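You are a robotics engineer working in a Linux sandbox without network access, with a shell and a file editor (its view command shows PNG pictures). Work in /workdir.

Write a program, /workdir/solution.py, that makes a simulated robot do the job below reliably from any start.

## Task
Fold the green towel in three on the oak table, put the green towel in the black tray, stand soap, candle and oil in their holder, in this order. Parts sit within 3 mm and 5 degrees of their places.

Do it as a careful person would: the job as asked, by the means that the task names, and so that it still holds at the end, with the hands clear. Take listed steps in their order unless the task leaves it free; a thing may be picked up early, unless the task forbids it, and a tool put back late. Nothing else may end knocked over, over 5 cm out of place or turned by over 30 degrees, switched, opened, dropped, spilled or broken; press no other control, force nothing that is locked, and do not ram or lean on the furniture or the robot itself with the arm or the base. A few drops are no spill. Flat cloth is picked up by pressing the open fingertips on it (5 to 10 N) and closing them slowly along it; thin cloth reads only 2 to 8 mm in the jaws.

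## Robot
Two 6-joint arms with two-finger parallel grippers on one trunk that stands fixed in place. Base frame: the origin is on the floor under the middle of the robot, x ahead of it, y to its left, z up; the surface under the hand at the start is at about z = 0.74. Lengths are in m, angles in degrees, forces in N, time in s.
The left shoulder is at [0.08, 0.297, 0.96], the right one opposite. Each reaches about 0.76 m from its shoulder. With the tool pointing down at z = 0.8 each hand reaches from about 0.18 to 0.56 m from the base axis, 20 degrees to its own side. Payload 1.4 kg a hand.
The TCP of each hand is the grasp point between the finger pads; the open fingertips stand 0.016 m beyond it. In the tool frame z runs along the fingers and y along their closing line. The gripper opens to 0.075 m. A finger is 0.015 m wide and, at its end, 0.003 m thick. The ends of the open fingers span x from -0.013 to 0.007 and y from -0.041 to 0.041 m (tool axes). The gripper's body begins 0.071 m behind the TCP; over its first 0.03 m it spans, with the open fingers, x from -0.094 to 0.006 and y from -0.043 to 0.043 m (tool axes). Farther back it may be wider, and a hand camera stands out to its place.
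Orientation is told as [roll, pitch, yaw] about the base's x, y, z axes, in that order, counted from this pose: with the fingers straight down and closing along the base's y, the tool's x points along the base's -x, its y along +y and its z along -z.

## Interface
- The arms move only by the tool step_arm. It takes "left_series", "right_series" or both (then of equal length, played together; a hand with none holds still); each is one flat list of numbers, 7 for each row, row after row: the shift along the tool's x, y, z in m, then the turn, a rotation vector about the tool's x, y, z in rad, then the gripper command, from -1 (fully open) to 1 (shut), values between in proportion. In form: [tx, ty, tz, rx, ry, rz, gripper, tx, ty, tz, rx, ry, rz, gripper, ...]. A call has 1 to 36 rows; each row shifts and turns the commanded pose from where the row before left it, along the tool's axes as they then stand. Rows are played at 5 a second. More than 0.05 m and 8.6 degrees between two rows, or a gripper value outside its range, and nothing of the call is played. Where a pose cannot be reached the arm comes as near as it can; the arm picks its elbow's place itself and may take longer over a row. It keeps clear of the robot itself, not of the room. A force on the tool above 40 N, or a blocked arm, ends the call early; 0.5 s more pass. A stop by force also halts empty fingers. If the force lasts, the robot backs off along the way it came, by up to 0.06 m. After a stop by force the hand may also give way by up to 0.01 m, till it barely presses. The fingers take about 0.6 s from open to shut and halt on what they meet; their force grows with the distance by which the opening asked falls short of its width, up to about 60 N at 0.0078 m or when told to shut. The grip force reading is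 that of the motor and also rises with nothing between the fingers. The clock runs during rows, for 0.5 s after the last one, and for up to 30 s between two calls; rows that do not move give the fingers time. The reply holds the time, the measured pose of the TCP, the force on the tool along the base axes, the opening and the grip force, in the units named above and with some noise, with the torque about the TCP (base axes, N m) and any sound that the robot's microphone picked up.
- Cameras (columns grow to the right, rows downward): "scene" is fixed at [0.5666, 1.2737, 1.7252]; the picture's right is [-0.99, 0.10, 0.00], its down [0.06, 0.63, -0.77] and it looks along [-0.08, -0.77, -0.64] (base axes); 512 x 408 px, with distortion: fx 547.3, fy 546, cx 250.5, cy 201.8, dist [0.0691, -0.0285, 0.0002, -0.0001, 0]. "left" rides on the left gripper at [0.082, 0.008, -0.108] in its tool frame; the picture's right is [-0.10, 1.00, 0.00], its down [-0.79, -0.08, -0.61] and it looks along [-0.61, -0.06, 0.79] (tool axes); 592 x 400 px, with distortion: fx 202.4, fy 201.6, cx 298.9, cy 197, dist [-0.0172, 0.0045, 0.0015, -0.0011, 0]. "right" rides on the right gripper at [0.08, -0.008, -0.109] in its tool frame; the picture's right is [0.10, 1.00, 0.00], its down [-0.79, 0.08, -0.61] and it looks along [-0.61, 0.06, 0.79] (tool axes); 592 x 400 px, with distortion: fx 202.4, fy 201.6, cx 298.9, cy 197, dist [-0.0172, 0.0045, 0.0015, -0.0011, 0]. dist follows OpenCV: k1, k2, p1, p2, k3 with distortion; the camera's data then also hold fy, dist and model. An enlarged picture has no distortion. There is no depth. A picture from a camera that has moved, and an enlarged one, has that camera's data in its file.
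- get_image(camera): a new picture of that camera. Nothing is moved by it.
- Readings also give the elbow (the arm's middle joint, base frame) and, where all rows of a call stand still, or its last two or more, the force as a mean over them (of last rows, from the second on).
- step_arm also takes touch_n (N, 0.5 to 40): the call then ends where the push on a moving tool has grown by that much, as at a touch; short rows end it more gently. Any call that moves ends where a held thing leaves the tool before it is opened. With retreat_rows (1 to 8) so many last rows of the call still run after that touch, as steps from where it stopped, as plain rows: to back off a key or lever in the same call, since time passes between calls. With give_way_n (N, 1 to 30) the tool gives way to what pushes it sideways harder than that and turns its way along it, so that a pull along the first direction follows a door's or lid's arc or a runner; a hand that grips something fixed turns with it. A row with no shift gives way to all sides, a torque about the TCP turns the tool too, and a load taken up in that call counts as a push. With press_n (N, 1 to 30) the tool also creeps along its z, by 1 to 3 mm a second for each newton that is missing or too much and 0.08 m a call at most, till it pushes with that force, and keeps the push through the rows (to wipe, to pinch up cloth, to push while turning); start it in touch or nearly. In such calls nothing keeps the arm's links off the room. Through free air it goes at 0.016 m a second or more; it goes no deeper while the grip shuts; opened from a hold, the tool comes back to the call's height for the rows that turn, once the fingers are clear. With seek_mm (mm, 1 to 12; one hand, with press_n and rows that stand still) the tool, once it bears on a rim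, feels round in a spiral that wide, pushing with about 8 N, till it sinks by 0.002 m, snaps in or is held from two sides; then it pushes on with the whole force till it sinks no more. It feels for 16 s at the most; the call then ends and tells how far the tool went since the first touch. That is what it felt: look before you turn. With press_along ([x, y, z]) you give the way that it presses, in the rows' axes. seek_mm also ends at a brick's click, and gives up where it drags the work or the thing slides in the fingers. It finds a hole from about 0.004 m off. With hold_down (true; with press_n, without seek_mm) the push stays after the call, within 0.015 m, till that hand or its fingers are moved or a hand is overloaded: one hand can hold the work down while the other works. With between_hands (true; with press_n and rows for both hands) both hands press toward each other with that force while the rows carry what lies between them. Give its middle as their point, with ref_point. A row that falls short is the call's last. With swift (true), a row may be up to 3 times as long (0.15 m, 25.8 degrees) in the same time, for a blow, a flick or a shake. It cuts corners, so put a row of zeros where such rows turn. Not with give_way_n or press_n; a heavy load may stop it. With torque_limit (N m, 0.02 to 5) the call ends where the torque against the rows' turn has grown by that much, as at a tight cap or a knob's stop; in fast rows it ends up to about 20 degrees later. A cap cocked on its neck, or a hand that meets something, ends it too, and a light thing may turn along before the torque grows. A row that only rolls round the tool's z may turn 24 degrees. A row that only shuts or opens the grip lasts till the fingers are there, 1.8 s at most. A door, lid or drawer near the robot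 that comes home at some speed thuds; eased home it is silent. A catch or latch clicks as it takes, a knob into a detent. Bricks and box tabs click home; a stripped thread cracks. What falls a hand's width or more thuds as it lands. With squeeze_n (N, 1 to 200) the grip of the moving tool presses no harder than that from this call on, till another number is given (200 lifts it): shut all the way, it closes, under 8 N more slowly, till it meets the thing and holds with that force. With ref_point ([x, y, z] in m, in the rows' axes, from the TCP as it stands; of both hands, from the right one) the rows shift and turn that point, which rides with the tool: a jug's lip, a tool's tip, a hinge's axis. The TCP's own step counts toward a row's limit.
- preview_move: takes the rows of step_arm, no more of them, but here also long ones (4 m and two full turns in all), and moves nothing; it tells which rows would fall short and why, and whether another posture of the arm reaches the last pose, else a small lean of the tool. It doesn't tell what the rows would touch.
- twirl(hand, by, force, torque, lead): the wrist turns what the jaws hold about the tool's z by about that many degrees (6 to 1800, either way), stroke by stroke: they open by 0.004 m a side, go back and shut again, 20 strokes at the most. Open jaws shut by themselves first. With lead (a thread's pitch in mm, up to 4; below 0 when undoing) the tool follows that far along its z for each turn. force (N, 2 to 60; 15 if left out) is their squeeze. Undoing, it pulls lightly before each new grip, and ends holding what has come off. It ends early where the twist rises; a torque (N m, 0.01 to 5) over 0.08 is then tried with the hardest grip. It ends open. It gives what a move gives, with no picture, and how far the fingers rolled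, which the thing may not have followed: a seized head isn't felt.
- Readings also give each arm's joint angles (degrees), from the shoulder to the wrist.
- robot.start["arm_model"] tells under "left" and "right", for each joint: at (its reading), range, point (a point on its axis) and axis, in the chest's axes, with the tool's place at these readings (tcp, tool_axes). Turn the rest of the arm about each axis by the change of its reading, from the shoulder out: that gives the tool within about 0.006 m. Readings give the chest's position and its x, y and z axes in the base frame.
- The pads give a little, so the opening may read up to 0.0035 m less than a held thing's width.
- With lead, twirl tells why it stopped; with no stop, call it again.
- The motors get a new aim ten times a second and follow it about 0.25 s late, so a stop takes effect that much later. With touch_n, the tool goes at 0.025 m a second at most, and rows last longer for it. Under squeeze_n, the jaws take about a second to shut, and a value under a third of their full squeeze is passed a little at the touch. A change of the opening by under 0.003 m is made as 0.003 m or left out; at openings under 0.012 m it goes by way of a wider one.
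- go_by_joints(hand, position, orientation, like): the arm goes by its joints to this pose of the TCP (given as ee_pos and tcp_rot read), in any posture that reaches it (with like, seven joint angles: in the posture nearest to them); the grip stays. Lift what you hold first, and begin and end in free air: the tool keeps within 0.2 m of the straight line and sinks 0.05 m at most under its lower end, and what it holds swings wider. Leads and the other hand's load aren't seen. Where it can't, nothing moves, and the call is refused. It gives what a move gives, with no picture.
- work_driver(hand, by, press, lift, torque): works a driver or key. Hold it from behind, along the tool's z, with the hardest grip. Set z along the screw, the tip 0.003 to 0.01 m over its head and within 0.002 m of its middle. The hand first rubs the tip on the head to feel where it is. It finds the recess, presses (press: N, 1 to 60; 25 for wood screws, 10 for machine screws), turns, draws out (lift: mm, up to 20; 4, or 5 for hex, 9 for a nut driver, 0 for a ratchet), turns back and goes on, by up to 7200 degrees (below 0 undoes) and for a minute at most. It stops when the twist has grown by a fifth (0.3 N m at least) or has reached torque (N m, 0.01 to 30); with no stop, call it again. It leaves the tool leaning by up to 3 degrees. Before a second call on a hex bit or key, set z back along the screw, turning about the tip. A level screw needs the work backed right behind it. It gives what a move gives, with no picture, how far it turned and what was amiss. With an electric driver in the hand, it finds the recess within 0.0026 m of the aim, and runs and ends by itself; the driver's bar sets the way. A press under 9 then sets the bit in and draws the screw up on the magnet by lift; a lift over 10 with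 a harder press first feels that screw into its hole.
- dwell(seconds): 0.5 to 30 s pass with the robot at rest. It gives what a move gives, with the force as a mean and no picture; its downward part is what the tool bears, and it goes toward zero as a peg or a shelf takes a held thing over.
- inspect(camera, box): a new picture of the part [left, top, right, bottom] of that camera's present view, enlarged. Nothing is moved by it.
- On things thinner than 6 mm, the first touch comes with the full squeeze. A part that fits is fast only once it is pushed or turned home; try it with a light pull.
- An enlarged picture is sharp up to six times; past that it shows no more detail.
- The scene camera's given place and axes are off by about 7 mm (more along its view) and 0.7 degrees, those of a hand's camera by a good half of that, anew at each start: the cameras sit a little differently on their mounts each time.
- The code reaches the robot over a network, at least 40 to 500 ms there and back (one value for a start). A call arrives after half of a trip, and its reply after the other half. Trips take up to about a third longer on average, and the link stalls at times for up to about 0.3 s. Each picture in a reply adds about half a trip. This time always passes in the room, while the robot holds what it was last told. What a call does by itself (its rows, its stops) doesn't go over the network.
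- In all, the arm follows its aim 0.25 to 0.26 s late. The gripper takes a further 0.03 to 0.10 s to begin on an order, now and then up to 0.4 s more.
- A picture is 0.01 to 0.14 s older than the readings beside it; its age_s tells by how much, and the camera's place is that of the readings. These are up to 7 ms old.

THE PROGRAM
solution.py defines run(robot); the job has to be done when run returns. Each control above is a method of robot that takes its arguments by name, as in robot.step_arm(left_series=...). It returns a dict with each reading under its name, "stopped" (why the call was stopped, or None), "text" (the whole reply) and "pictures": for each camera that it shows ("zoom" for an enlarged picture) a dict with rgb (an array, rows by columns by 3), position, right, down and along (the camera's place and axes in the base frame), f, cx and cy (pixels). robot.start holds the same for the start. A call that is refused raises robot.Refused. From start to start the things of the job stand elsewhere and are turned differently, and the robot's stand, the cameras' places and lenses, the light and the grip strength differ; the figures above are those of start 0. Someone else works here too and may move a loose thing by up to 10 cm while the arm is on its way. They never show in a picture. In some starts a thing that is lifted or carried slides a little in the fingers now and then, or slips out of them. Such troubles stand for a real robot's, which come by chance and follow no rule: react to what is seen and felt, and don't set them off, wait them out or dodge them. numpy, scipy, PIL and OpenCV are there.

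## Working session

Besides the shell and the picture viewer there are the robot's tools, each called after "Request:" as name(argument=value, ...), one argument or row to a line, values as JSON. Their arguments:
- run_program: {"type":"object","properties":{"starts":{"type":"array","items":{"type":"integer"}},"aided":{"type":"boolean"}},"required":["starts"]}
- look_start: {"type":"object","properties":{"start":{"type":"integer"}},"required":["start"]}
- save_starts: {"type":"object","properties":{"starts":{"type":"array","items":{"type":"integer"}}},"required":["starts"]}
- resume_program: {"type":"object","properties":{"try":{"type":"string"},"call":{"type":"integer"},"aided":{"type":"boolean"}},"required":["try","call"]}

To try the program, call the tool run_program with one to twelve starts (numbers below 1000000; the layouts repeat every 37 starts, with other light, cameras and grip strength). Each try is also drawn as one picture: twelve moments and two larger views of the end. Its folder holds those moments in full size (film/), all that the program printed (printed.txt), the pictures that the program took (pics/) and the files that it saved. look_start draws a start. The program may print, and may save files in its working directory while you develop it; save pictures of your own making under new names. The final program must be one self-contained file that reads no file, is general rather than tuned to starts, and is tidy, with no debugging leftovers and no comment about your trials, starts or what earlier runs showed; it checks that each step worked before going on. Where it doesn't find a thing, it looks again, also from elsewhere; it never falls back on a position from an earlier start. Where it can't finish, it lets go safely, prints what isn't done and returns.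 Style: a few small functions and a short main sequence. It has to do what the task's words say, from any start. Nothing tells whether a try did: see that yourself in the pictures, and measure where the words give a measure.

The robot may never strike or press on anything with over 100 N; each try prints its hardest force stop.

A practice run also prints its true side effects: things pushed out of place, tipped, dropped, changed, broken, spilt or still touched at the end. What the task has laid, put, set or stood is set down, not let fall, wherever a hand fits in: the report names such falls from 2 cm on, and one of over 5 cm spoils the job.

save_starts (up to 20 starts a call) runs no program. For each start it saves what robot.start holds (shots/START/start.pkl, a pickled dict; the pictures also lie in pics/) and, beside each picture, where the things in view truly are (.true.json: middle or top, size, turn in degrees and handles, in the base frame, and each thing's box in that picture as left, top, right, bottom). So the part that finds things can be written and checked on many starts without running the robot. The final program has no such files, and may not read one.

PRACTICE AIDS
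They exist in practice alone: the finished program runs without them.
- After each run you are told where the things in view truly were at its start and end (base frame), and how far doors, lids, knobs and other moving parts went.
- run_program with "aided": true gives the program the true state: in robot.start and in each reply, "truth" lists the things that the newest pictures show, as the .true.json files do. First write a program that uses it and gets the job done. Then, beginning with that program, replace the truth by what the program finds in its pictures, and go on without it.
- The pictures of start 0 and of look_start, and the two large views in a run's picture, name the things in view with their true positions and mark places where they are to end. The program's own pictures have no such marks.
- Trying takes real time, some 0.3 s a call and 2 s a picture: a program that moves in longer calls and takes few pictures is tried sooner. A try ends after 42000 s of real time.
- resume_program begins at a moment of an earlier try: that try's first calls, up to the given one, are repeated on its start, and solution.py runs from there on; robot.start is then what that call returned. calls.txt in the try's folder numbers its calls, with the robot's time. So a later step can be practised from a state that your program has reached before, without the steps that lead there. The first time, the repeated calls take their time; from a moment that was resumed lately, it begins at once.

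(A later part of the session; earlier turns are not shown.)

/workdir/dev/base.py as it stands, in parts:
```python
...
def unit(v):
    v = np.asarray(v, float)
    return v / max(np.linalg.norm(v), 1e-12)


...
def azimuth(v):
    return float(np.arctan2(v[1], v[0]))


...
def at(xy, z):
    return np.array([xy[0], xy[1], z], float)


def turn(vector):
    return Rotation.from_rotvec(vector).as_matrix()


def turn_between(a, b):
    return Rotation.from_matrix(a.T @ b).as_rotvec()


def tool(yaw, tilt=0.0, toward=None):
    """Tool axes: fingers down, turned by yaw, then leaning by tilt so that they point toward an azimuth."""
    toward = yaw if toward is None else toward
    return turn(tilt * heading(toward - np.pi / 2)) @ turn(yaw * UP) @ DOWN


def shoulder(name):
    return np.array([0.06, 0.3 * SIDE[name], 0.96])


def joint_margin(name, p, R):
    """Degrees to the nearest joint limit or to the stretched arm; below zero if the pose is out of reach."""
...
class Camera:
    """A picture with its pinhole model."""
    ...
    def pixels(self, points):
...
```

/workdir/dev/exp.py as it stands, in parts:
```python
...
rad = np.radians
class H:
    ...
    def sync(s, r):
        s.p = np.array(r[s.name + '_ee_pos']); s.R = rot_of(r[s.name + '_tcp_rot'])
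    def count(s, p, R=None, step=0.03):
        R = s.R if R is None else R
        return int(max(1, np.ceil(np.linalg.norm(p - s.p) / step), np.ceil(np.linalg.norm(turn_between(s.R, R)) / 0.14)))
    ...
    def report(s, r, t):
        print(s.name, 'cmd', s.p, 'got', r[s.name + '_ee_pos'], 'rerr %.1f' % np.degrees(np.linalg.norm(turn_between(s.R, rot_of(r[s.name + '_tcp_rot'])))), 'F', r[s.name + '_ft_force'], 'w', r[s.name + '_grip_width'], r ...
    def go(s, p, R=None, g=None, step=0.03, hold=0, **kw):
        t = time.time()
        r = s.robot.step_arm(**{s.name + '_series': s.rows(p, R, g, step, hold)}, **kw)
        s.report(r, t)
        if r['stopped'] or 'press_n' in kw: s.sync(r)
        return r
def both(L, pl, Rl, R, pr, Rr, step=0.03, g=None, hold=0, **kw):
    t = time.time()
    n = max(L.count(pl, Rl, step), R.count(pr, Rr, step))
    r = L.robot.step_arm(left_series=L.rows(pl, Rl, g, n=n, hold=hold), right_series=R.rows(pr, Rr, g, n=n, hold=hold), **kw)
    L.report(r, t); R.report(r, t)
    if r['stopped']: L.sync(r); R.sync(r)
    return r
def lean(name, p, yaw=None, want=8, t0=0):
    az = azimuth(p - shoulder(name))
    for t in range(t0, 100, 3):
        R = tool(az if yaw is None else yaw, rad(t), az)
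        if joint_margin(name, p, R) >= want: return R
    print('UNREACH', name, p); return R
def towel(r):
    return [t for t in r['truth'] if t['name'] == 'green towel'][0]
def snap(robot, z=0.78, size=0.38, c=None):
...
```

View /workdir/tmp/a.png

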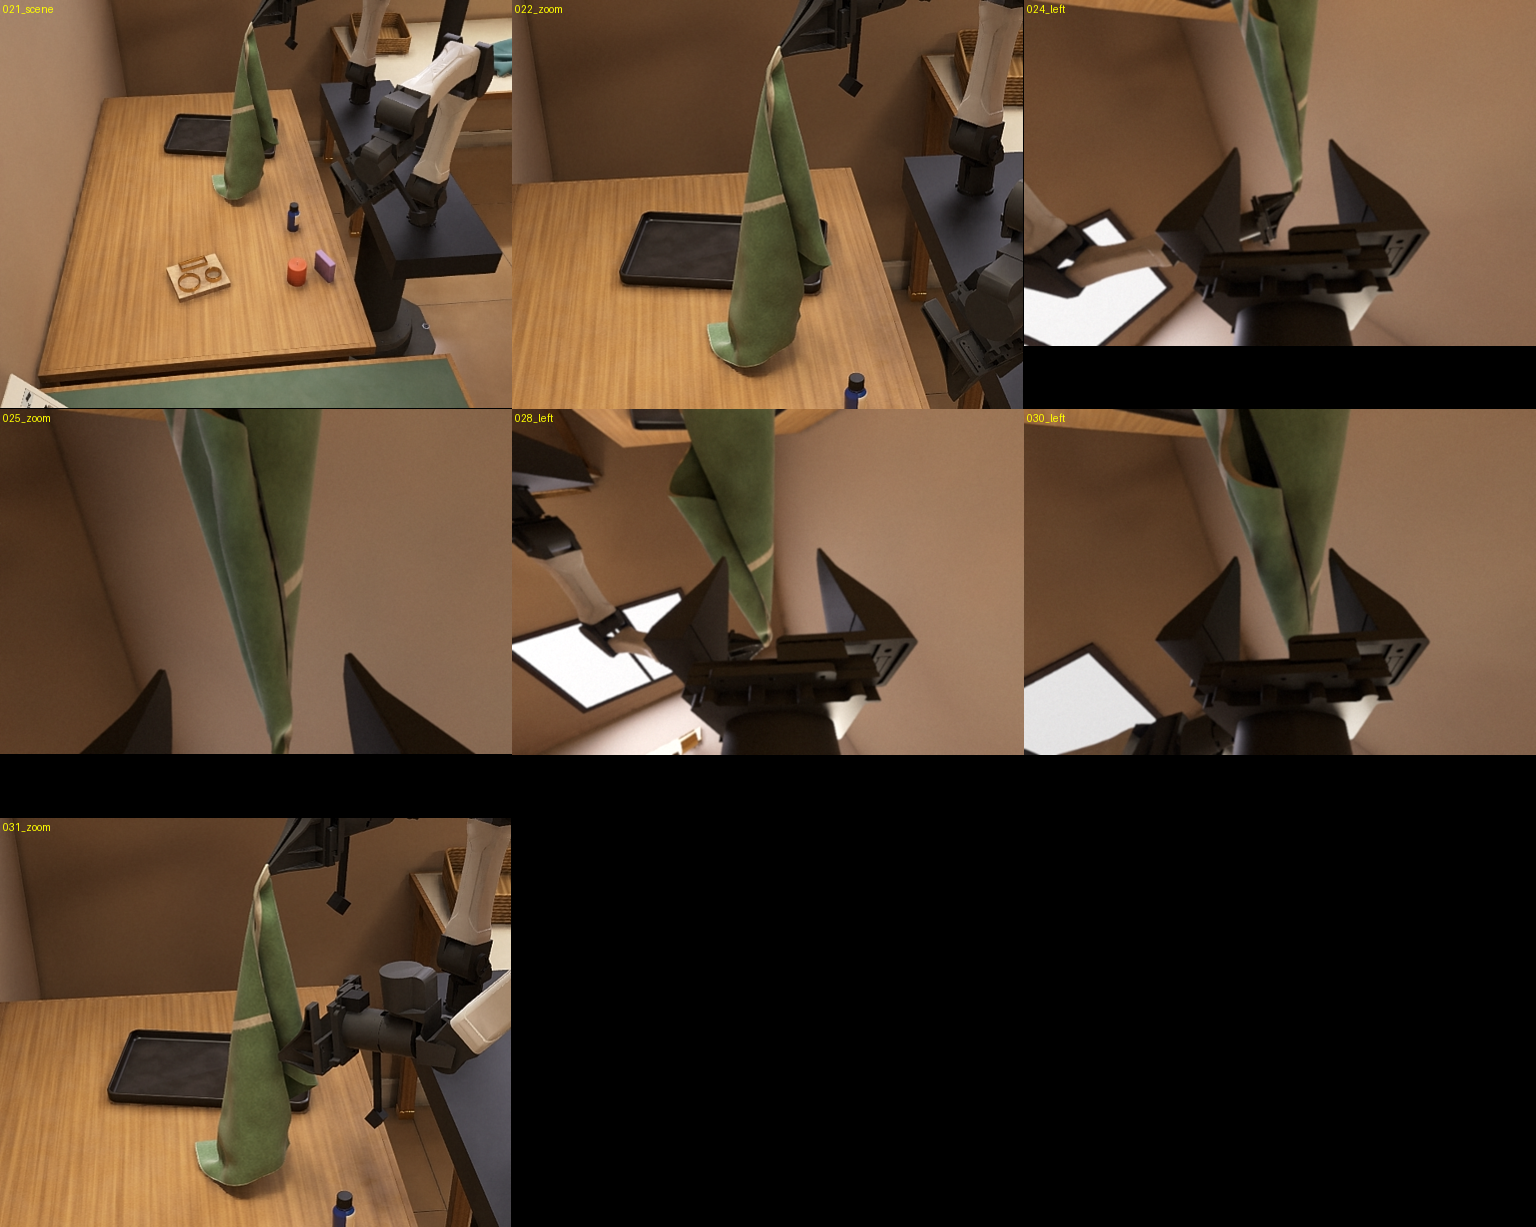

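```bash
cd /workdir; which gcc cc g++ clang tcc rustc; free -g | head -2; cat >> dev/exp.py <<'EOF'
def pinch(h, p, Rg, g0=-0.2, press=7, pic=False):
    h.go(at(p, 0.84), lean(h.name, at(p, 0.84)) if Rg is None else Rg, g=g0)
    h.go(at(p, 0.768), step=0.02)
    if pic: h.robot.get_image(camera=h.name)
    gs = [g0] * 6 + list(np.linspace(g0, 1, 9)) + [1] * 2
    t = time.time()
    r = h.robot.step_arm(**{h.name + '_series': [float(v) for i, g in enumerate(gs) for v in [0.0006 * (-1) ** i, 0, 0, 0, 0, 0, g]]}, press_n=press)
    h.g = 1; h.report(r, t); h.sync(r)
    if pic: h.robot.get_image(camera=h.name)
    return r
def mv(h, p, yaw=None, t0=0, **kw):
    p = np.array(p, float)
    return h.go(p, lean(h.name, p, yaw, t0=t0), **kw)
def mv2(L, pl, R, pr, yl=None, yr=None, t0=0, **kw):
    pl, pr = np.array(pl, float), np.array(pr, float)
    return both(L, pl, lean('left', pl, yl, t0=t0), R, pr, lean('right', pr, yr, t0=t0), **kw)
EOF
cat > dev/e1.py <<'EOF'
def main(robot):
    L, R = H(robot, 'left'), H(robot, 'right')
    c = np.array(towel(robot.start)['own_corners'])
    L.go([0.25, 0.5, 1.0], tool(0.5))
    p = c[0] + [0.0, -0.012, 0]
    pinch(R, p, None)
    mv(R, [p[0], p[1] - 0.05, 0.95])
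    mv(R, [0.48, 0.0, 1.15])
    mv(R, [0.48, 0.03, 1.36], hold=2)
    mv(R, [0.45, -0.05, 1.25])
    mv(R, [0.42, -0.2, 1.1])
    r = snap(robot, c=np.array([.45, 0, 0.9]))
    c = np.array(towel(r)['own_corners'])
    p = c[2] + 0.012 * unit(at(R.p - c[2], 0))
    pinch(L, p, None, pic=True)
    mv(L, at(p, 0.9))
    mv2(L, [0.45, 0.265, 1.1], R, [0.45, -0.265, 1.1], hold=3)
    snap(robot, c=np.array([.45, 0, 0.95]))
    mv2(L, [0.55, 0.265, 1.0], R, [0.55, -0.265, 1.0], hold=3)
    snap(robot, c=np.array([.45, 0, 0.9]))
EOF
cat dev/base.py dev/exp.py dev/e1.py > solution.py
```

```text
               total        used        free      shared  buff/cache   available
Mem:               3           0           3           0           0           3
which: no gcc in (/usr/local/sbin:/usr/local/bin:/usr/sbin:/usr/bin:/sbin:/bin)
which: no cc in (/usr/local/sbin:/usr/local/bin:/usr/sbin:/usr/bin:/sbin:/bin)
which: no g++ in (/usr/local/sbin:/usr/local/bin:/usr/sbin:/usr/bin:/sbin:/bin)
which: no clang in (/usr/local/sbin:/usr/local/bin:/usr/sbin:/usr/bin:/sbin:/bin)
which: no tcc in (/usr/local/sbin:/usr/local/bin:/usr/sbin:/usr/bin:/sbin:/bin)
which: no rustc in (/usr/local/sbin:/usr/local/bin:/usr/sbin:/usr/bin:/sbin:/bin)
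```

Request:
run_program(
  starts=[0,15,19,26],
  aided=true,
)

```text
start 0: the program ran to its end; ended at 38 s after 21 calls; force stops 0; side effects: guest towel is still touched; picture: runs/010_start0/film.png
truly, at the start (base frame, m): green towel middle [0.533, 0.028, 0.769], its own corners [[0.424, 0.092, 0.748], [0.53, 0.086, 0.743], [0.664, -0.047, 0.743], [0.528, 0.089, 0.75]], 19% lying open; oak table top [0.585, -0.03, 0.74], turned 90.0 degrees; guest tray top [0.512, -0.304, 0.745], turned -101.0 degrees; stone holder middle [0.608, 0.337, 0.755], turned -162.0 degrees; guest soap middle [0.3, 0.351, 0.77], turned -65.0 degrees; votive candle middle [0.37, 0.362, 0.767], turned -71.0 degrees; bath oil middle [0.349, 0.174, 0.782], turned -77.0 degrees; black tray middle [0.512, -0.304, 0.751], turned -101.0 degrees
truly, at the end (base frame, m): green towel middle [0.53, 0.005, 0.892], its own corners [[0.551, -0.262, 0.991], [0.534, -0.131, 0.743], [0.548, 0.26, 0.985], [0.554, 0.141, 0.756]], 20% lying open; oak table top [0.585, -0.03, 0.74], turned 90.0 degrees; guest tray top [0.512, -0.304, 0.745], turned -101.0 degrees; stone holder middle [0.608, 0.337, 0.755], turned -162.0 degrees; guest soap middle [0.3, 0.351, 0.77], turned -65.0 degrees; votive candle middle [0.37, 0.362, 0.767], turned -71.0 degrees; bath oil middle [0.349, 0.174, 0.782], turned -77.0 degrees; black tray middle [0.512, -0.304, 0.751], turned -101.0 degrees

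start 15: the program ran to its end; ended at 46 s after 21 calls; force stops 0; side effects: guest towel is still touched; picture: runs/010_start15/film.png
truly, at the start (base frame, m): green towel middle [0.486, 0.015, 0.765], its own corners [[0.394, 0.092, 0.747], [0.473, 0.072, 0.743], [0.604, -0.083, 0.746], [0.472, 0.066, 0.748]], 20% lying open; oak table top [0.585, -0.03, 0.74], turned 90.0 degrees; guest tray top [0.518, -0.371, 0.745], turned -89.0 degrees; stone holder middle [0.476, 0.241, 0.755], turned -175.0 degrees; guest soap middle [0.312, 0.435, 0.77], turned 80.0 degrees; votive candle middle [0.431, 0.357, 0.767], turned 164.0 degrees; bath oil middle [0.523, 0.363, 0.782], turned -167.0 degrees
truly, at the end (base frame, m): green towel middle [0.459, 0.171, 0.793], its own corners [[0.359, 0.093, 0.743], [0.392, 0.121, 0.743], [0.55, 0.261, 0.972], [0.484, 0.229, 0.764]], 21% lying open; oak table top [0.585, -0.03, 0.74], turned 90.0 degrees; guest tray top [0.518, -0.371, 0.745], turned -89.0 degrees; stone holder middle [0.476, 0.241, 0.755], turned -175.0 degrees; guest soap middle [0.312, 0.435, 0.77], turned 80.0 degrees; votive candle middle [0.431, 0.357, 0.767], turned 164.0 degrees; bath oil middle [0.523, 0.363, 0.782], turned -167.0 degrees; black tray middle [0.518, -0.371, 0.751], turned -89.0 degrees

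start 19: the program ran to its end; ended at 41 s after 21 calls; force stops 0; side effects: guest towel is still touched; picture: runs/010_start19/film.png
truly, at the start (base frame, m): green towel middle [0.542, 0.024, 0.771], its own corners [[0.433, 0.098, 0.744], [0.535, 0.091, 0.743], [0.67, -0.049, 0.743], [0.543, 0.086, 0.761]], 18% lying open; oak table top [0.535, 0.02, 0.74], turned 90.0 degrees; guest tray top [0.411, -0.373, 0.745], turned -69.0 degrees; stone holder middle [0.498, 0.36, 0.755], turned 26.0 degrees; guest soap middle [0.306, 0.487, 0.77], turned 32.0 degrees; votive candle middle [0.403, 0.526, 0.767], turned 161.0 degrees; bath oil middle [0.297, 0.278, 0.782], turned 68.0 degrees
truly, at the end (base frame, m): green towel middle [0.489, -0.208, 0.794], its own corners [[0.568, -0.254, 0.975], [0.431, -0.318, 0.761], [0.546, -0.015, 0.743], [0.529, -0.034, 0.753]], 27% lying open; oak table top [0.535, 0.02, 0.74], turned 90.0 degrees; guest tray top [0.411, -0.373, 0.745], turned -69.0 degrees; stone holder middle [0.498, 0.36, 0.755], turned 26.0 degrees; guest soap middle [0.306, 0.487, 0.77], turned 32.0 degrees; votive candle middle [0.403, 0.526, 0.767], turned 161.0 degrees; bath oil middle [0.297, 0.278, 0.782], turned 68.0 degrees; black tray middle [0.411, -0.373, 0.751], turned -69.0 degrees

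start 26: the program ran to its end; ended at 43 s after 21 calls; force stops 0; side effects: guest towel is still touched; picture: runs/010_start26/film.png
truly, at the start (base frame, m): green towel middle [0.476, -0.023, 0.763], its own corners [[0.377, 0.067, 0.749], [0.475, 0.031, 0.744], [0.567, -0.144, 0.743], [0.505, 0.032, 0.743]], 25% lying open; oak table top [0.485, -0.03, 0.74], turned 90.0 degrees; guest tray top [0.454, -0.39, 0.745], turned -109.0 degrees; stone holder middle [0.53, 0.456, 0.755], turned 40.0 degrees; guest soap middle [0.304, 0.257, 0.77], turned 95.0 degrees; votive candle middle [0.456, 0.267, 0.767], turned 12.0 degrees; bath oil middle [0.391, 0.318, 0.782], turned 170.0 degrees; black pebble middle [0.309, 0.831, 0.748], turned -93.0 degrees
truly, at the end (base frame, m): green towel middle [0.547, -0.001, 0.863], its own corners [[0.587, -0.203, 0.987], [0.489, -0.231, 0.754], [0.537, 0.234, 0.744], [0.51, 0.218, 0.961]], 18% lying open; oak table top [0.485, -0.03, 0.74], turned 90.0 degrees; guest tray top [0.454, -0.39, 0.745], turned -109.0 degrees; stone holder middle [0.53, 0.456, 0.755], turned 40.0 degrees; guest soap middle [0.304, 0.257, 0.77], turned 95.0 degrees; votive candle middle [0.456, 0.267, 0.767], turned 12.0 degrees; bath oil middle [0.391, 0.318, 0.782], turned 170.0 degrees; black tray middle [0.454, -0.39, 0.751], turned -109.0 degrees
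```

```bash
cd /workdir; cat > dev/msheet.py <<'EOF'
import sys,glob,os
from PIL import Image, ImageDraw
# usage: msheet.py firstrun lastrun pattern w [slice]
a,b=int(sys.argv[1]),int(sys.argv[2]); pat=sys.argv[3]; w=int(sys.argv[4]); sl=eval('slice(%s)'%sys.argv[5]) if len(sys.argv)>5 else slice(None)
rows=[]
for n in range(a,b+1):
    for d in glob.glob(f'/workdir/runs/{n:03d}_*'):
        fs=sorted([f for p in pat.split(',') for f in glob.glob(d+'/'+p) if not os.path.basename(f).startswith('000')],key=lambda f:(len(os.path.basename(f).split('_')[0]),os.path.basename(f)))
        rows.append(fs[sl])
h=int(w*0.8)
W=Image.new('RGB',(w*max(map(len,rows)),h*len(rows)))
for j,fs in enumerate(rows):
  for k,f in enumerate(fs):
    im=Image.open(f).convert('RGB');im.thumbnail((w,h));ImageDraw.Draw(im).text((3,3),f.split('/')[3]+' '+os.path.basename(f)[:-4],fill=(255,255,0));W.paste(im,(w*k,h*j))
W.save('/workdir/tmp/a.png')
EOF
python dev/msheet.py 10 13 'pics/*zoom.png,pics/*left.png' 400; grep -h TOWEL runs/01[0-3]*/log.txt; grep -h "real" runs/010*/log.txt | cut -c1-170; ls -l --time-style=full-iso runs/01[0-3]*/{solution.py,log.txt}
```

```text
TOWEL [0.399, -0.111, 0.829] [[0.421, -0.198, 1.088], [0.475, -0.249, 0.814], [0.52, 0.093, 0.743], [0.425, -0.13, 0.743]] 0.25 1.088
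TOWEL [0.429, 0.004, 0.989] [[0.451, -0.262, 1.089], [0.435, -0.13, 0.835], [0.45, 0.258, 1.083], [0.434, 0.143, 0.849]] 0.2 1.098
TOWEL [0.528, 0.005, 0.892] [[0.551, -0.262, 0.991], [0.534, -0.131, 0.743], [0.548, 0.26, 0.985], [0.547, 0.141, 0.755]] 0.2 0.999
TOWEL [0.482, 0.017, 0.764] [[0.371, 0.08, 0.743], [0.469, 0.072, 0.743], [0.601, -0.084, 0.747], [0.468, 0.068, 0.75]] 0.21 0.803
TOWEL [0.43, 0.166, 0.837] [[0.359, 0.093, 0.743], [0.392, 0.121, 0.743], [0.453, 0.263, 1.073], [0.488, 0.24, 0.816]] 0.18 1.082
TOWEL [0.459, 0.171, 0.793] [[0.359, 0.093, 0.743], [0.392, 0.121, 0.743], [0.55, 0.261, 0.972], [0.484, 0.229, 0.764]] 0.21 0.982
TOWEL [0.446, -0.166, 0.846] [[0.435, -0.19, 1.077], [0.372, -0.133, 0.845], [0.532, -0.02, 0.743], [0.503, -0.002, 0.748]] 0.23 1.083
TOWEL [0.459, -0.194, 0.845] [[0.467, -0.255, 1.077], [0.377, -0.224, 0.839], [0.546, -0.015, 0.743], [0.529, -0.034, 0.753]] 0.24 1.083
TOWEL [0.489, -0.208, 0.794] [[0.568, -0.254, 0.975], [0.431, -0.318, 0.761], [0.546, -0.015, 0.743], [0.529, -0.034, 0.753]] 0.27 0.983
TOWEL [0.437, -0.151, 0.84] [[0.455, -0.19, 1.077], [0.401, -0.148, 0.822], [0.464, -0.026, 0.744], [0.46, 0.02, 0.749]] 0.2 1.084
TOWEL [0.446, -0.003, 0.962] [[0.487, -0.205, 1.09], [0.39, -0.235, 0.854], [0.475, 0.223, 0.814], [0.413, 0.218, 1.058]] 0.12 1.091
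TOWEL [0.547, -0.001, 0.863] [[0.587, -0.203, 0.987], [0.487, -0.228, 0.753], [0.537, 0.234, 0.744], [0.51, 0.218, 0.961]] 0.18 0.992
left cmd [0.25 0.5  1.  ] got [0.2491, 0.4997, 1.0004] rerr 0.2 F [-2.8, -4.1, -1.7] w 0.0751 0.0  t 2.4 real 2.5 []
right cmd [0.424 0.08  0.84 ] got [0.4238, 0.0805, 0.8398] rerr 0.5 F [-5.9, -6.0, -0.7] w 0.0451 0.1  t 4.6 real 2.2 []
right cmd [0.424 0.08  0.768] got [0.4243, 0.0805, 0.7703] rerr 0.4 F [1.4, 1.7, 2.8] w 0.0451 0.0  t 6.0 real 4.5 []
right cmd [0.424 0.08  0.768] got [0.4226, 0.086, 0.762] rerr 1.4 F [-0.5, -1.1, 1.2] w 0.0159 0.7 stopped in row 12 (right hand): the held thing left the tool; the comm 
right cmd [0.424 0.03  0.95 ] got [0.4236, 0.0301, 0.9469] rerr 0.1 F [5.7, 5.6, 0.6] w 0.0022 59.8  t 11.7 real 7.6 []
right cmd [0.48 0.   1.15] got [0.477, -0.0001, 1.1458] rerr 0.5 F [-4.9, -4.2, -5.9] w 0.0022 59.9  t 13.7 real 7.3 []
right cmd [0.48 0.03 1.36] got [0.4783, 0.03, 1.3536] rerr 0.8 F [0.1, -0.2, 0.3] w 0.0022 60.2  t 16.3 real 8.1 []
right cmd [ 0.45 -0.05  1.25] got [0.4466, -0.0494, 1.2452] rerr 0.4 F [5.3, 3.3, 6.0] w 0.0022 59.9  t 18.0 real 5.9 []
right cmd [ 0.42 -0.2   1.1 ] got [0.4179, -0.198, 1.0995] rerr 0.8 F [4.3, 0.8, 3.3] w 0.0022 60.1  t 20.2 real 7.3 []
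left cmd [0.5161 0.0816 0.84  ] got [0.5149, 0.0819, 0.8386] rerr 0.4 F [-8.8, 4.1, 0.1] w 0.0451 0.1  t 24.8 real 13.6 []
left cmd [0.5161 0.0816 0.768 ] got [0.5155, 0.0822, 0.7682] rerr 0.3 F [0.3, -1.2, 3.4] w 0.0451 0.1  t 26.2 real 3.8 []
left cmd [0.5161 0.0816 0.768 ] got [0.5156, 0.0765, 0.7578] rerr 1.3 F [1.7, -2.3, 10.8] w 0.0032 59.6  t 30.6 real 15.6 []
left cmd [0.5161 0.0816 0.9   ] got [0.516, 0.0837, 0.8905] rerr 1.3 F [-6.4, 3.0, -1.1] w 0.0032 60.0  t 32.4 real 6.6 []
left cmd [0.45  0.265 1.1  ] got [0.4487, 0.2601, 1.0953] rerr 1.3 F [-1.2, -0.4, -1.2] w 0.0032 60.3  t 35.6 real 11.5 []
right cmd [ 0.45  -0.265  1.1  ] got [0.4487, -0.2637, 1.0991] rerr 0.7 F [-3.1, 0.3, -3.0] w 0.0022 60.4  t 35.6 real 11.5 []
left cmd [0.55  0.265 1.   ] got [0.5472, 0.2618, 0.9975] rerr 1.4 F [1.0, -0.8, 0.8] w 0.0032 60.2  t 38.0 real 7.6 []
right cmd [ 0.55  -0.265  1.   ] got [0.5492, -0.2644, 1.0005] rerr 0.8 F [-1.2, 1.3, 0.3] w 0.0022 59.8  t 38.0 real 7.6 []
left cmd [0.25 0.5  1.  ] got [0.2486, 0.5, 0.9994] rerr 0.3 F [-2.4, -2.7, -1.2] w 0.075 0.2  t 2.6 real 2.7 []
right cmd [0.394 0.08  0.84 ] got [0.3934, 0.0754, 0.8421] rerr 0.4 F [-3.7, -3.4, 0.7] w 0.0451 0.1  t 4.5 real 1.9 []
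right cmd [0.394 0.08  0.768] got [0.3954, 0.0808, 0.7737] rerr 0.6 F [-0.9, 0.2, 7.4] w 0.0451 0.0  t 5.9 real 4.6 []
right cmd [0.394 0.08  0.768] got [0.4014, 0.0833, 0.7664] rerr 1.6 F [-1.4, -1.9, 8.3] w 0.0 41.7  t 11.5 real 28.5 []
right cmd [0.394 0.03  0.95 ] got [0.391, 0.0291, 0.9425] rerr 1.3 F [-1.6, -0.9, -1.8] w 0.0 41.9  t 13.5 real 6.2 []
right cmd [0.48 0.   1.15] got [0.4821, 0.0003, 1.1405] rerr 1.8 F [5.8, 4.3, 4.9] w 0.0 42.0  t 15.7 real 2.2 []
right cmd [0.48 0.03 1.36] got [0.4914, 0.0328, 1.3505] rerr 2.0 F [-2.4, -1.3, -2.6] w 0.0 42.4  t 18.3 real 2.4 []
right cmd [ 0.45 -0.05  1.25] got [0.4551, -0.0475, 1.2436] rerr 1.3 F [3.3, 3.0, 5.0] w 0.0 42.1  t 19.8 real 1.8 []
right cmd [ 0.42 -0.2   1.1 ] got [0.422, -0.1986, 1.0949] rerr 1.5 F [2.7, 0.7, 2.0] w 0.0 41.8  t 22.0 real 1.9 []
left cmd [ 0.5909 -0.0905  0.84  ] got [0.5902, -0.0881, 0.8417] rerr 0.3 F [-8.3, 6.0, 0.6] w 0.0451 0.1  t 27.5 real 5.0 []
left cmd [ 0.5909 -0.0905  0.768 ] got [0.5905, -0.0898, 0.7691] rerr 0.2 F [-6.7, 4.7, 2.1] w 0.0451 0.1  t 28.9 real 3.3 []
left cmd [ 0.5909 -0.0905  0.768 ] got [0.5982, -0.0912, 0.7666] rerr 1.1 F [-8.5, 7.8, 9.4] w 0.0021 56.1  t 38.3 real 37.8 []
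left cmd [ 0.5909 -0.0905  0.9   ] got [0.5899, -0.0896, 0.8895] rerr 0.5 F [2.1, -0.3, -1.0] w 0.0021 55.8  t 39.9 real 6.9 []
left cmd [0.45  0.265 1.1  ] got [0.4532, 0.2649, 1.0895] rerr 1.3 F [-1.2, -0.7, -2.2] w 0.0021 56.0  t 44.1 real 16.1 []
right cmd [ 0.45  -0.265  1.1  ] got [0.4513, -0.2653, 1.0939] rerr 1.7 F [1.7, 0.7, 1.0] w 0.0 42.1  t 44.1 real 16.1 []
left cmd [0.55  0.265 1.   ] got [0.5508, 0.2637, 0.9878] rerr 1.6 F [-4.7, 0.4, -2.8] w 0.0021 56.3  t 46.3 real 10.0 []
right cmd [ 0.55  -0.265  1.   ] got [0.5527, -0.266, 0.9915] rerr 1.4 F [-4.8, -1.0, -2.9] w 0.0 42.4  t 46.3 real 10.0 []
left cmd [0.25 0.5  1.  ] got [0.2505, 0.4996, 1.0004] rerr 0.2 F [-3.1, -3.3, -2.8] w 0.075 0.0  t 1.4 real 1.0 []
right cmd [0.433 0.086 0.84 ] got [0.4321, 0.0874, 0.84] rerr 0.4 F [-6.5, -5.4, -0.6] w 0.045 0.0  t 3.6 real 1.6 []
right cmd [0.433 0.086 0.768] got [0.4334, 0.0857, 0.7717] rerr 0.4 F [-2.3, -1.9, 7.0] w 0.045 0.1  t 5.0 real 3.7 []
right cmd [0.433 0.086 0.768] got [0.4369, 0.0887, 0.7656] rerr 0.8 F [-2.5, -2.7, 9.4] w 0.0037 55.2  t 10.8 real 29.7 []
right cmd [0.433 0.036 0.95 ] got [0.4317, 0.0358, 0.941] rerr 0.9 F [-0.2, -0.5, -2.7] w 0.0034 54.5  t 12.9 real 10.1 []
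right cmd [0.48 0.   1.15] got [0.4777, 0.0012, 1.1389] rerr 1.7 F [-2.2, -0.7, -3.7] w 0.0034 55.1  t 14.9 real 8.4 []
right cmd [0.48 0.03 1.36] got [0.4841, 0.0335, 1.3457] rerr 1.9 F [-3.3, -2.3, -5.7] w 0.0034 54.6  t 17.6 real 10.4 []
right cmd [ 0.45 -0.05  1.25] got [0.4508, -0.0464, 1.2419] rerr 1.0 F [-3.3, -2.1, -5.6] w 0.0034 54.6  t 19.2 real 6.4 []
right cmd [ 0.42 -0.2   1.1 ] got [0.4205, -0.1964, 1.0946] rerr 0.9 F [-3.8, -1.5, -4.5] w 0.0031 55.1  t 21.4 real 9.0 []
left cmd [ 0.5257 -0.0302  0.84  ] got [0.5265, -0.0287, 0.8408] rerr 0.4 F [-7.6, 5.0, -0.1] w 0.045 0.1  t 26.7 real 18.3 []
left cmd [ 0.5257 -0.0302  0.768 ] got [0.5266, -0.0314, 0.773] rerr 0.4 F [-0.1, 0.1, 3.5] w 0.045 0.0  t 28.1 real 5.6 []
left cmd [ 0.5257 -0.0302  0.768 ] got [0.53, -0.0404, 0.7707] rerr 2.0 F [3.2, -3.8, 10.0] w 0.0 42.8  t 32.7 real 18.7 []
left cmd [ 0.5257 -0.0302  0.9   ] got [0.526, -0.0302, 0.8432] rerr 2.4 F [0.5, -0.5, -0.2] w 0.0 42.3 stopped in row 4 (left hand): the held thing left the tool; the co
left cmd [0.45  0.265 1.1  ] got [0.4493, 0.2651, 1.1019] rerr 0.6 F [-4.1, 0.3, -2.7] w 0.0 42.3  t 38.6 real 14.5 []
right cmd [ 0.45  -0.265  1.1  ] got [0.4511, -0.2601, 1.0949] rerr 1.4 F [-3.6, -1.1, -3.4] w 0.0031 54.8  t 38.6 real 14.5 []
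left cmd [0.55  0.265 1.   ] got [0.549, 0.2662, 1.001] rerr 0.3 F [-4.9, 0.8, -2.9] w 0.0 42.1  t 41.0 real 9.3 []
right cmd [ 0.55  -0.265  1.   ] got [0.5518, -0.2582, 0.9936] rerr 1.4 F [-5.3, 0.1, -2.9] w 0.0031 54.6  t 41.0 real 9.3 []
left cmd [0.25 0.5  1.  ] got [0.2502, 0.5, 1.0002] rerr 0.3 F [-3.4, -2.5, -2.5] w 0.075 0.1  t 1.5 real 1.5 []
right cmd [0.377 0.055 0.84 ] got [0.3787, 0.0545, 0.8409] rerr 0.3 F [-1.7, -2.0, -1.3] w 0.045 0.0  t 3.2 real 1.7 []
right cmd [0.377 0.055 0.768] got [0.3782, 0.0529, 0.7743] rerr 0.4 F [-0.1, 0.1, 10.1] w 0.0449 0.0  t 4.6 real 4.4 []
right cmd [0.377 0.055 0.768] got [0.3781, 0.0511, 0.772] rerr 0.7 F [-1.8, -1.8, 8.6] w 0.0036 51.1  t 9.7 real 27.3 []
right cmd [0.377 0.005 0.95 ] got [0.3774, 0.0063, 0.941] rerr 0.6 F [-2.7, -1.9, -2.4] w 0.0035 50.3  t 11.7 real 9.3 []
right cmd [0.48 0.   1.15] got [0.4806, -0.0022, 1.1405] rerr 0.6 F [-5.5, -3.2, -5.5] w 0.0035 50.6  t 13.9 real 8.6 []
right cmd [0.48 0.03 1.36] got [0.4835, 0.0254, 1.3467] rerr 1.4 F [1.9, 0.7, 1.9] w 0.0035 51.4  t 16.4 real 9.2 []
right cmd [ 0.45 -0.05  1.25] got [0.4498, -0.0515, 1.2405] rerr 0.9 F [0.3, 1.4, -1.1] w 0.0035 51.2  t 18.0 real 6.1 []
right cmd [ 0.42 -0.2   1.1 ] got [0.4202, -0.1991, 1.0906] rerr 1.0 F [3.6, 2.2, 3.2] w 0.0034 51.0  t 20.1 real 8.1 []
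left cmd [ 0.4611 -0.0376  0.84  ] got [0.4601, -0.0386, 0.8407] rerr 0.3 F [-8.4, 6.6, -1.2] w 0.045 0.0  t 25.1 real 16.7 []
left cmd [ 0.4611 -0.0376  0.768 ] got [0.4598, -0.0383, 0.77] rerr 0.2 F [-0.6, -0.2, 2.4] w 0.045 0.1  t 26.4 real 4.9 []
left cmd [ 0.4611 -0.0376  0.768 ] got [0.46, -0.0414, 0.7649] rerr 0.9 F [-3.5, 1.4, 9.3] w 0.0046 7.7  t 35.7 real 45.2 []
left cmd [ 0.4611 -0.0376  0.9   ] got [0.4613, -0.0382, 0.8931] rerr 0.5 F [-6.2, 5.8, -1.1] w 0.0022 51.4  t 37.3 real 7.0 []
left cmd [0.45  0.265 1.1  ] got [0.4533, 0.2176, 1.103] rerr 12.2 F [1.8, -16.2, 0.5] w 0.0022 50.8  t 41.1 real 14.5 []
right cmd [ 0.45  -0.265  1.1  ] got [0.4509, -0.2229, 1.0956] rerr 12.6 F [-1.6, 15.9, -0.1] w 0.0037 51.2  t 41.1 real 14.5 []
left cmd [0.55  0.265 1.   ] got [0.5522, 0.2196, 1.0038] rerr 11.4 F [-4.8, -12.8, -2.5] w 0.0022 51.3  t 43.3 real 7.8 []
right cmd [ 0.55  -0.265  1.   ] got [0.5505, -0.22, 0.9951] rerr 12.7 F [-4.9, 13.6, -2.7] w 0.0037 50.8  t 43.3 real 7.8 []
-rw-r--r-- 1 agent agent 2527 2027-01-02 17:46:58.966963464 +0000 runs/010_start0/log.txt
-rw-r--r-- 1 agent agent 9321 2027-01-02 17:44:51.975076422 +0000 runs/010_start0/solution.py
-rw-r--r-- 1 agent agent 2448 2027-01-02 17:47:09.358963843 +0000 runs/010_start15/log.txt
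-rw-r--r-- 1 agent agent 9321 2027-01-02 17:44:52.116236564 +0000 runs/010_start15/solution.py
-rw-r--r-- 1 agent agent 2555 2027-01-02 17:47:32.022964672 +0000 runs/010_start19/log.txt
-rw-r--r-- 1 agent agent 9321 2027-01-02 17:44:49.268676884 +0000 runs/010_start19/solution.py
-rw-r--r-- 1 agent agent 2480 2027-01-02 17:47:50.330965341 +0000 runs/010_start26/log.txt
-rw-r--r-- 1 agent agent 9321 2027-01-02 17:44:51.261591095 +0000 runs/010_start26/solution.py
```

View /workdir/tmp/a.png

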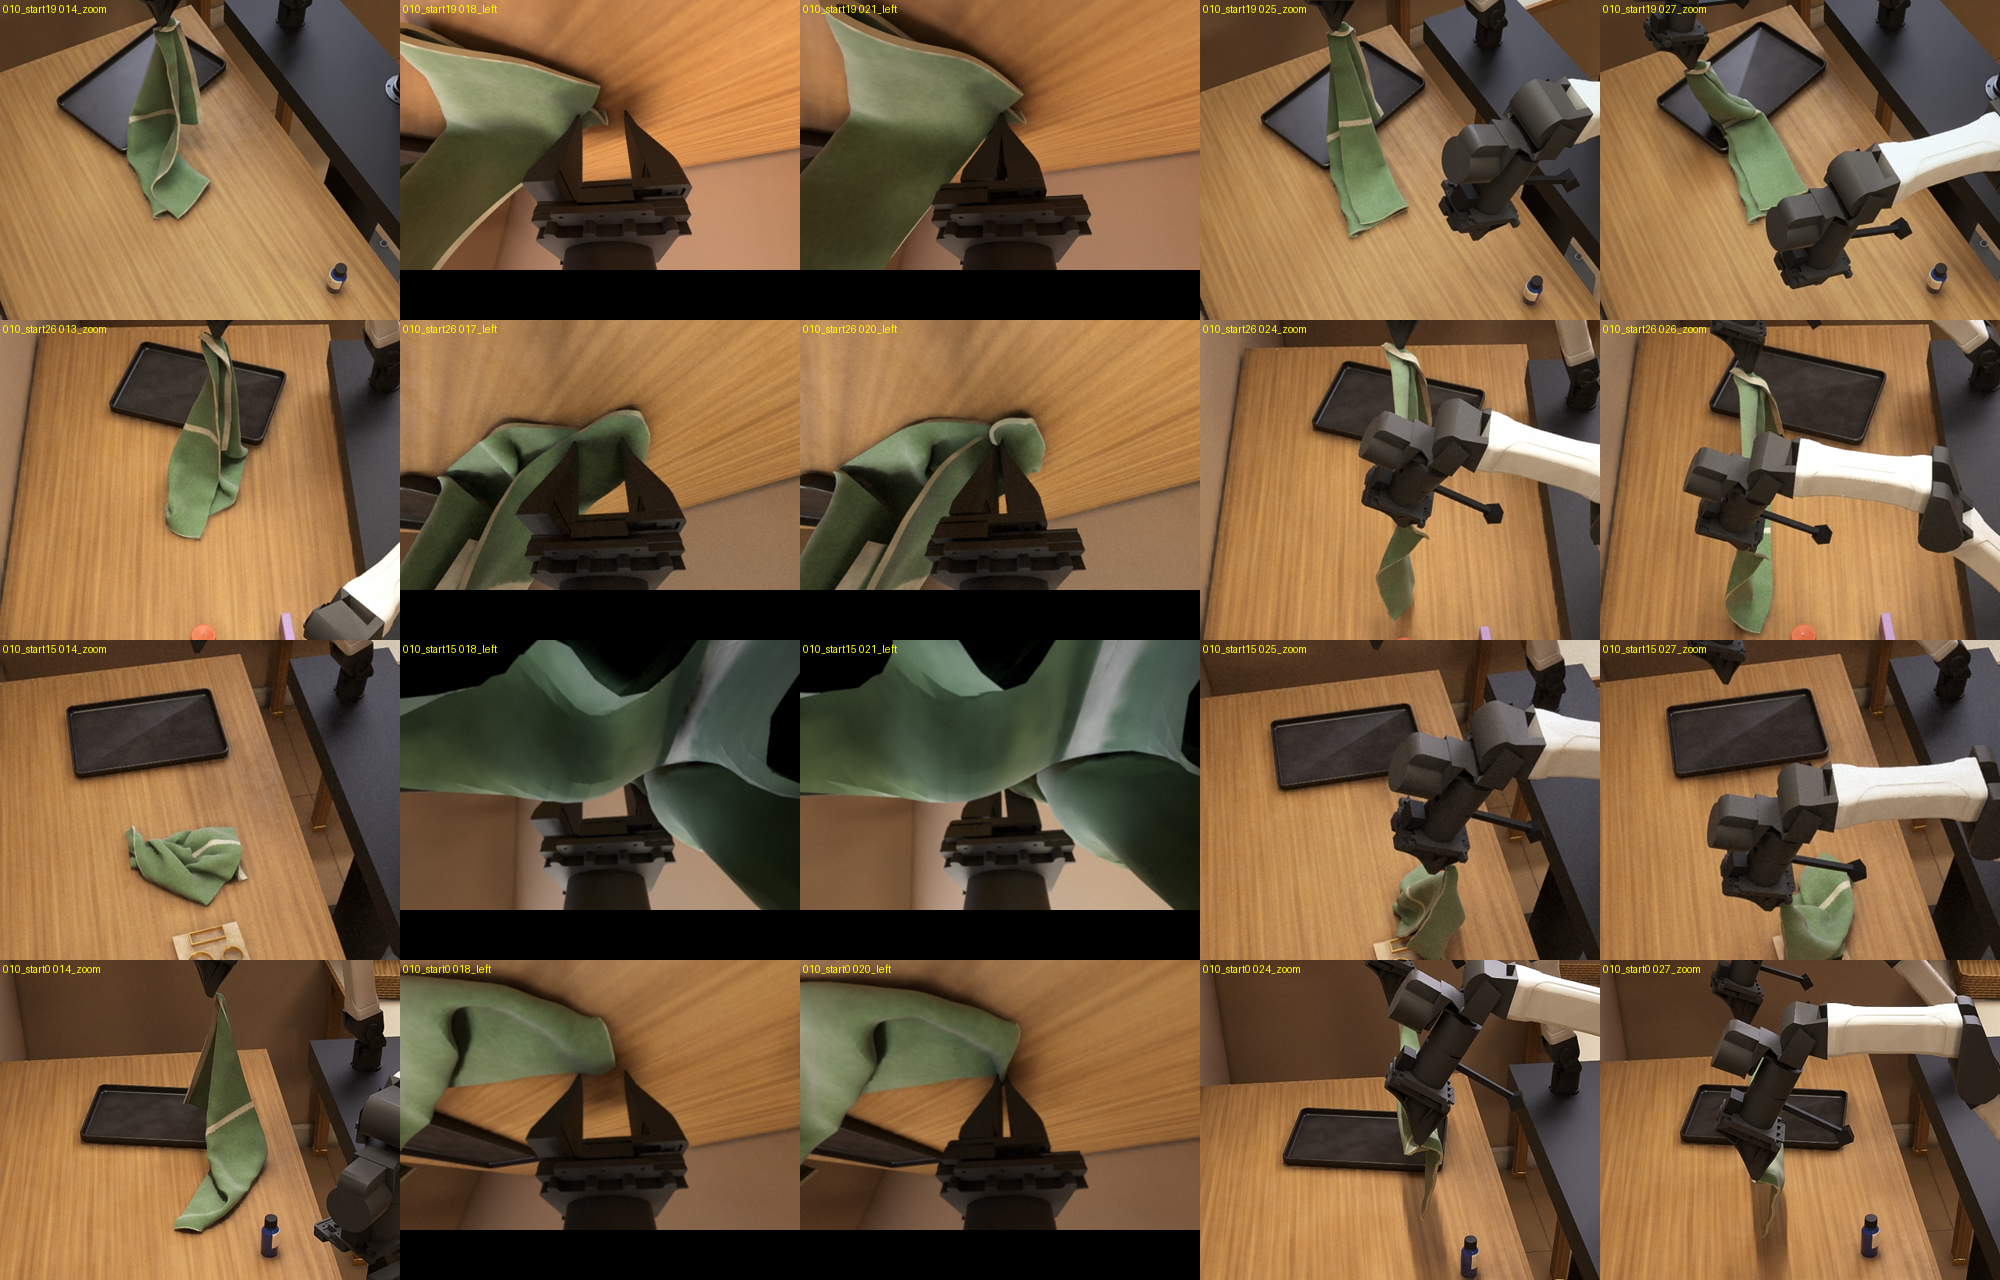

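```bash
cd /workdir
cat >> dev/exp.py <<'EOF'
DUMP = []
def keep(r, tag=''):
    DUMP.append((tag, {k: v for k, v in r.items() if k != 'text'}))
    with open('dump.pkl', 'ab') as f: pickle.dump(DUMP[-1], f)
    return r
def zoom(robot, name, cam, c, size):
    u = cam.pixels(c); h = size * cam.K[0, 0] / np.linalg.norm(c - cam.p); H_, W_ = cam.rgb.shape[:2]
    b = [max(0, u[0] - h), max(0, u[1] - h * H_ / W_), min(W_ - 1, u[0] + h), min(H_ - 1, u[1] + h * H_ / W_)]
    return robot.inspect(camera=name, box=[int(v) for v in b])
EOF
cat > dev/e1.py <<'EOF'
def main(robot):
    L, R = H(robot, 'left'), H(robot, 'right')
    T = {t['name']: t for t in robot.start['truth']}
    keep(robot.start, 'start')
    rng = np.random.default_rng(1)
    items = [np.array(T[n]['centre']) for n in ['stone holder', 'guest soap', 'votive candle', 'bath oil']]
    mid = np.mean(items, 0)
    both(L, np.array([0.15, 0.6, 1.05]), tool(1.2, 0.3), R, np.array([0.2, -0.55, 1.05]), tool(-1.0, 0.3), step=0.045)
    sc = Camera(keep(robot.get_image(camera='scene'), 'scene')['pictures']['scene'])
    for c in items: keep(zoom(robot, 'scene', sc, c, 0.11), 'scenezoom')
    for h in (L, R):
        n = 0
        while n < 22:
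            p = np.array([rng.uniform(0.25, 0.6), rng.uniform(-0.15, 0.45) if h is L else rng.uniform(-0.45, 0.15), rng.uniform(0.92, 1.15)])
            tgt = mid + rng.normal(size=3) * [0.08, 0.08, 0] + (0 if h is L else np.array([0, -0.1, 0]))
            d = tgt - p
            tilt = max(0, np.arctan2(np.hypot(d[0], d[1]), -d[2]) - rad(rng.uniform(12, 40)))
            Rg = tool(azimuth(d) + rng.uniform(-1.2, 1.2), tilt, azimuth(d))
            w = turn_between(h.R, Rg)
            if h.count(p, Rg, 0.045) > 30 or p[2] - 0.08 * np.sin(tilt) < 0.9: continue
            if min(joint_margin(h.name, h.p + (p - h.p) * s, h.R @ turn(w * s)) for s in np.linspace(0.1, 1, 10)) < 4: continue
            r = keep(h.go(p, Rg, step=0.045, hold=1), 'move')
            keep(robot.get_image(camera=h.name), h.name)
            n += 1
        if h is L:
            c = items[0]
            for k, c in enumerate(items):
                d = unit(at(c - shoulder('left'), 0))
                p = c + [0, 0, 0.12] - d * 0.0
                Rg = lean('left', p)
                h.go(h.p, tool(azimuth(h.p - shoulder('left')), rad(25)), step=0.045)
                keep(h.go(p, Rg, step=0.045, hold=1), 'move')
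                cam = Camera(keep(robot.get_image(camera='left'), 'left')['pictures']['left'])
                keep(zoom(robot, 'left', cam, c, 0.13), 'leftzoom')
                h.go(h.p + [0, 0, 0.06], lean('left', h.p + [0, 0, 0.06]))
            h.go([0.15, 0.6, 1.05], tool(1.2, 0.3), step=0.045)
EOF
cat dev/base.py dev/exp.py dev/e1.py > solution.py
```

```text
(no output)
```

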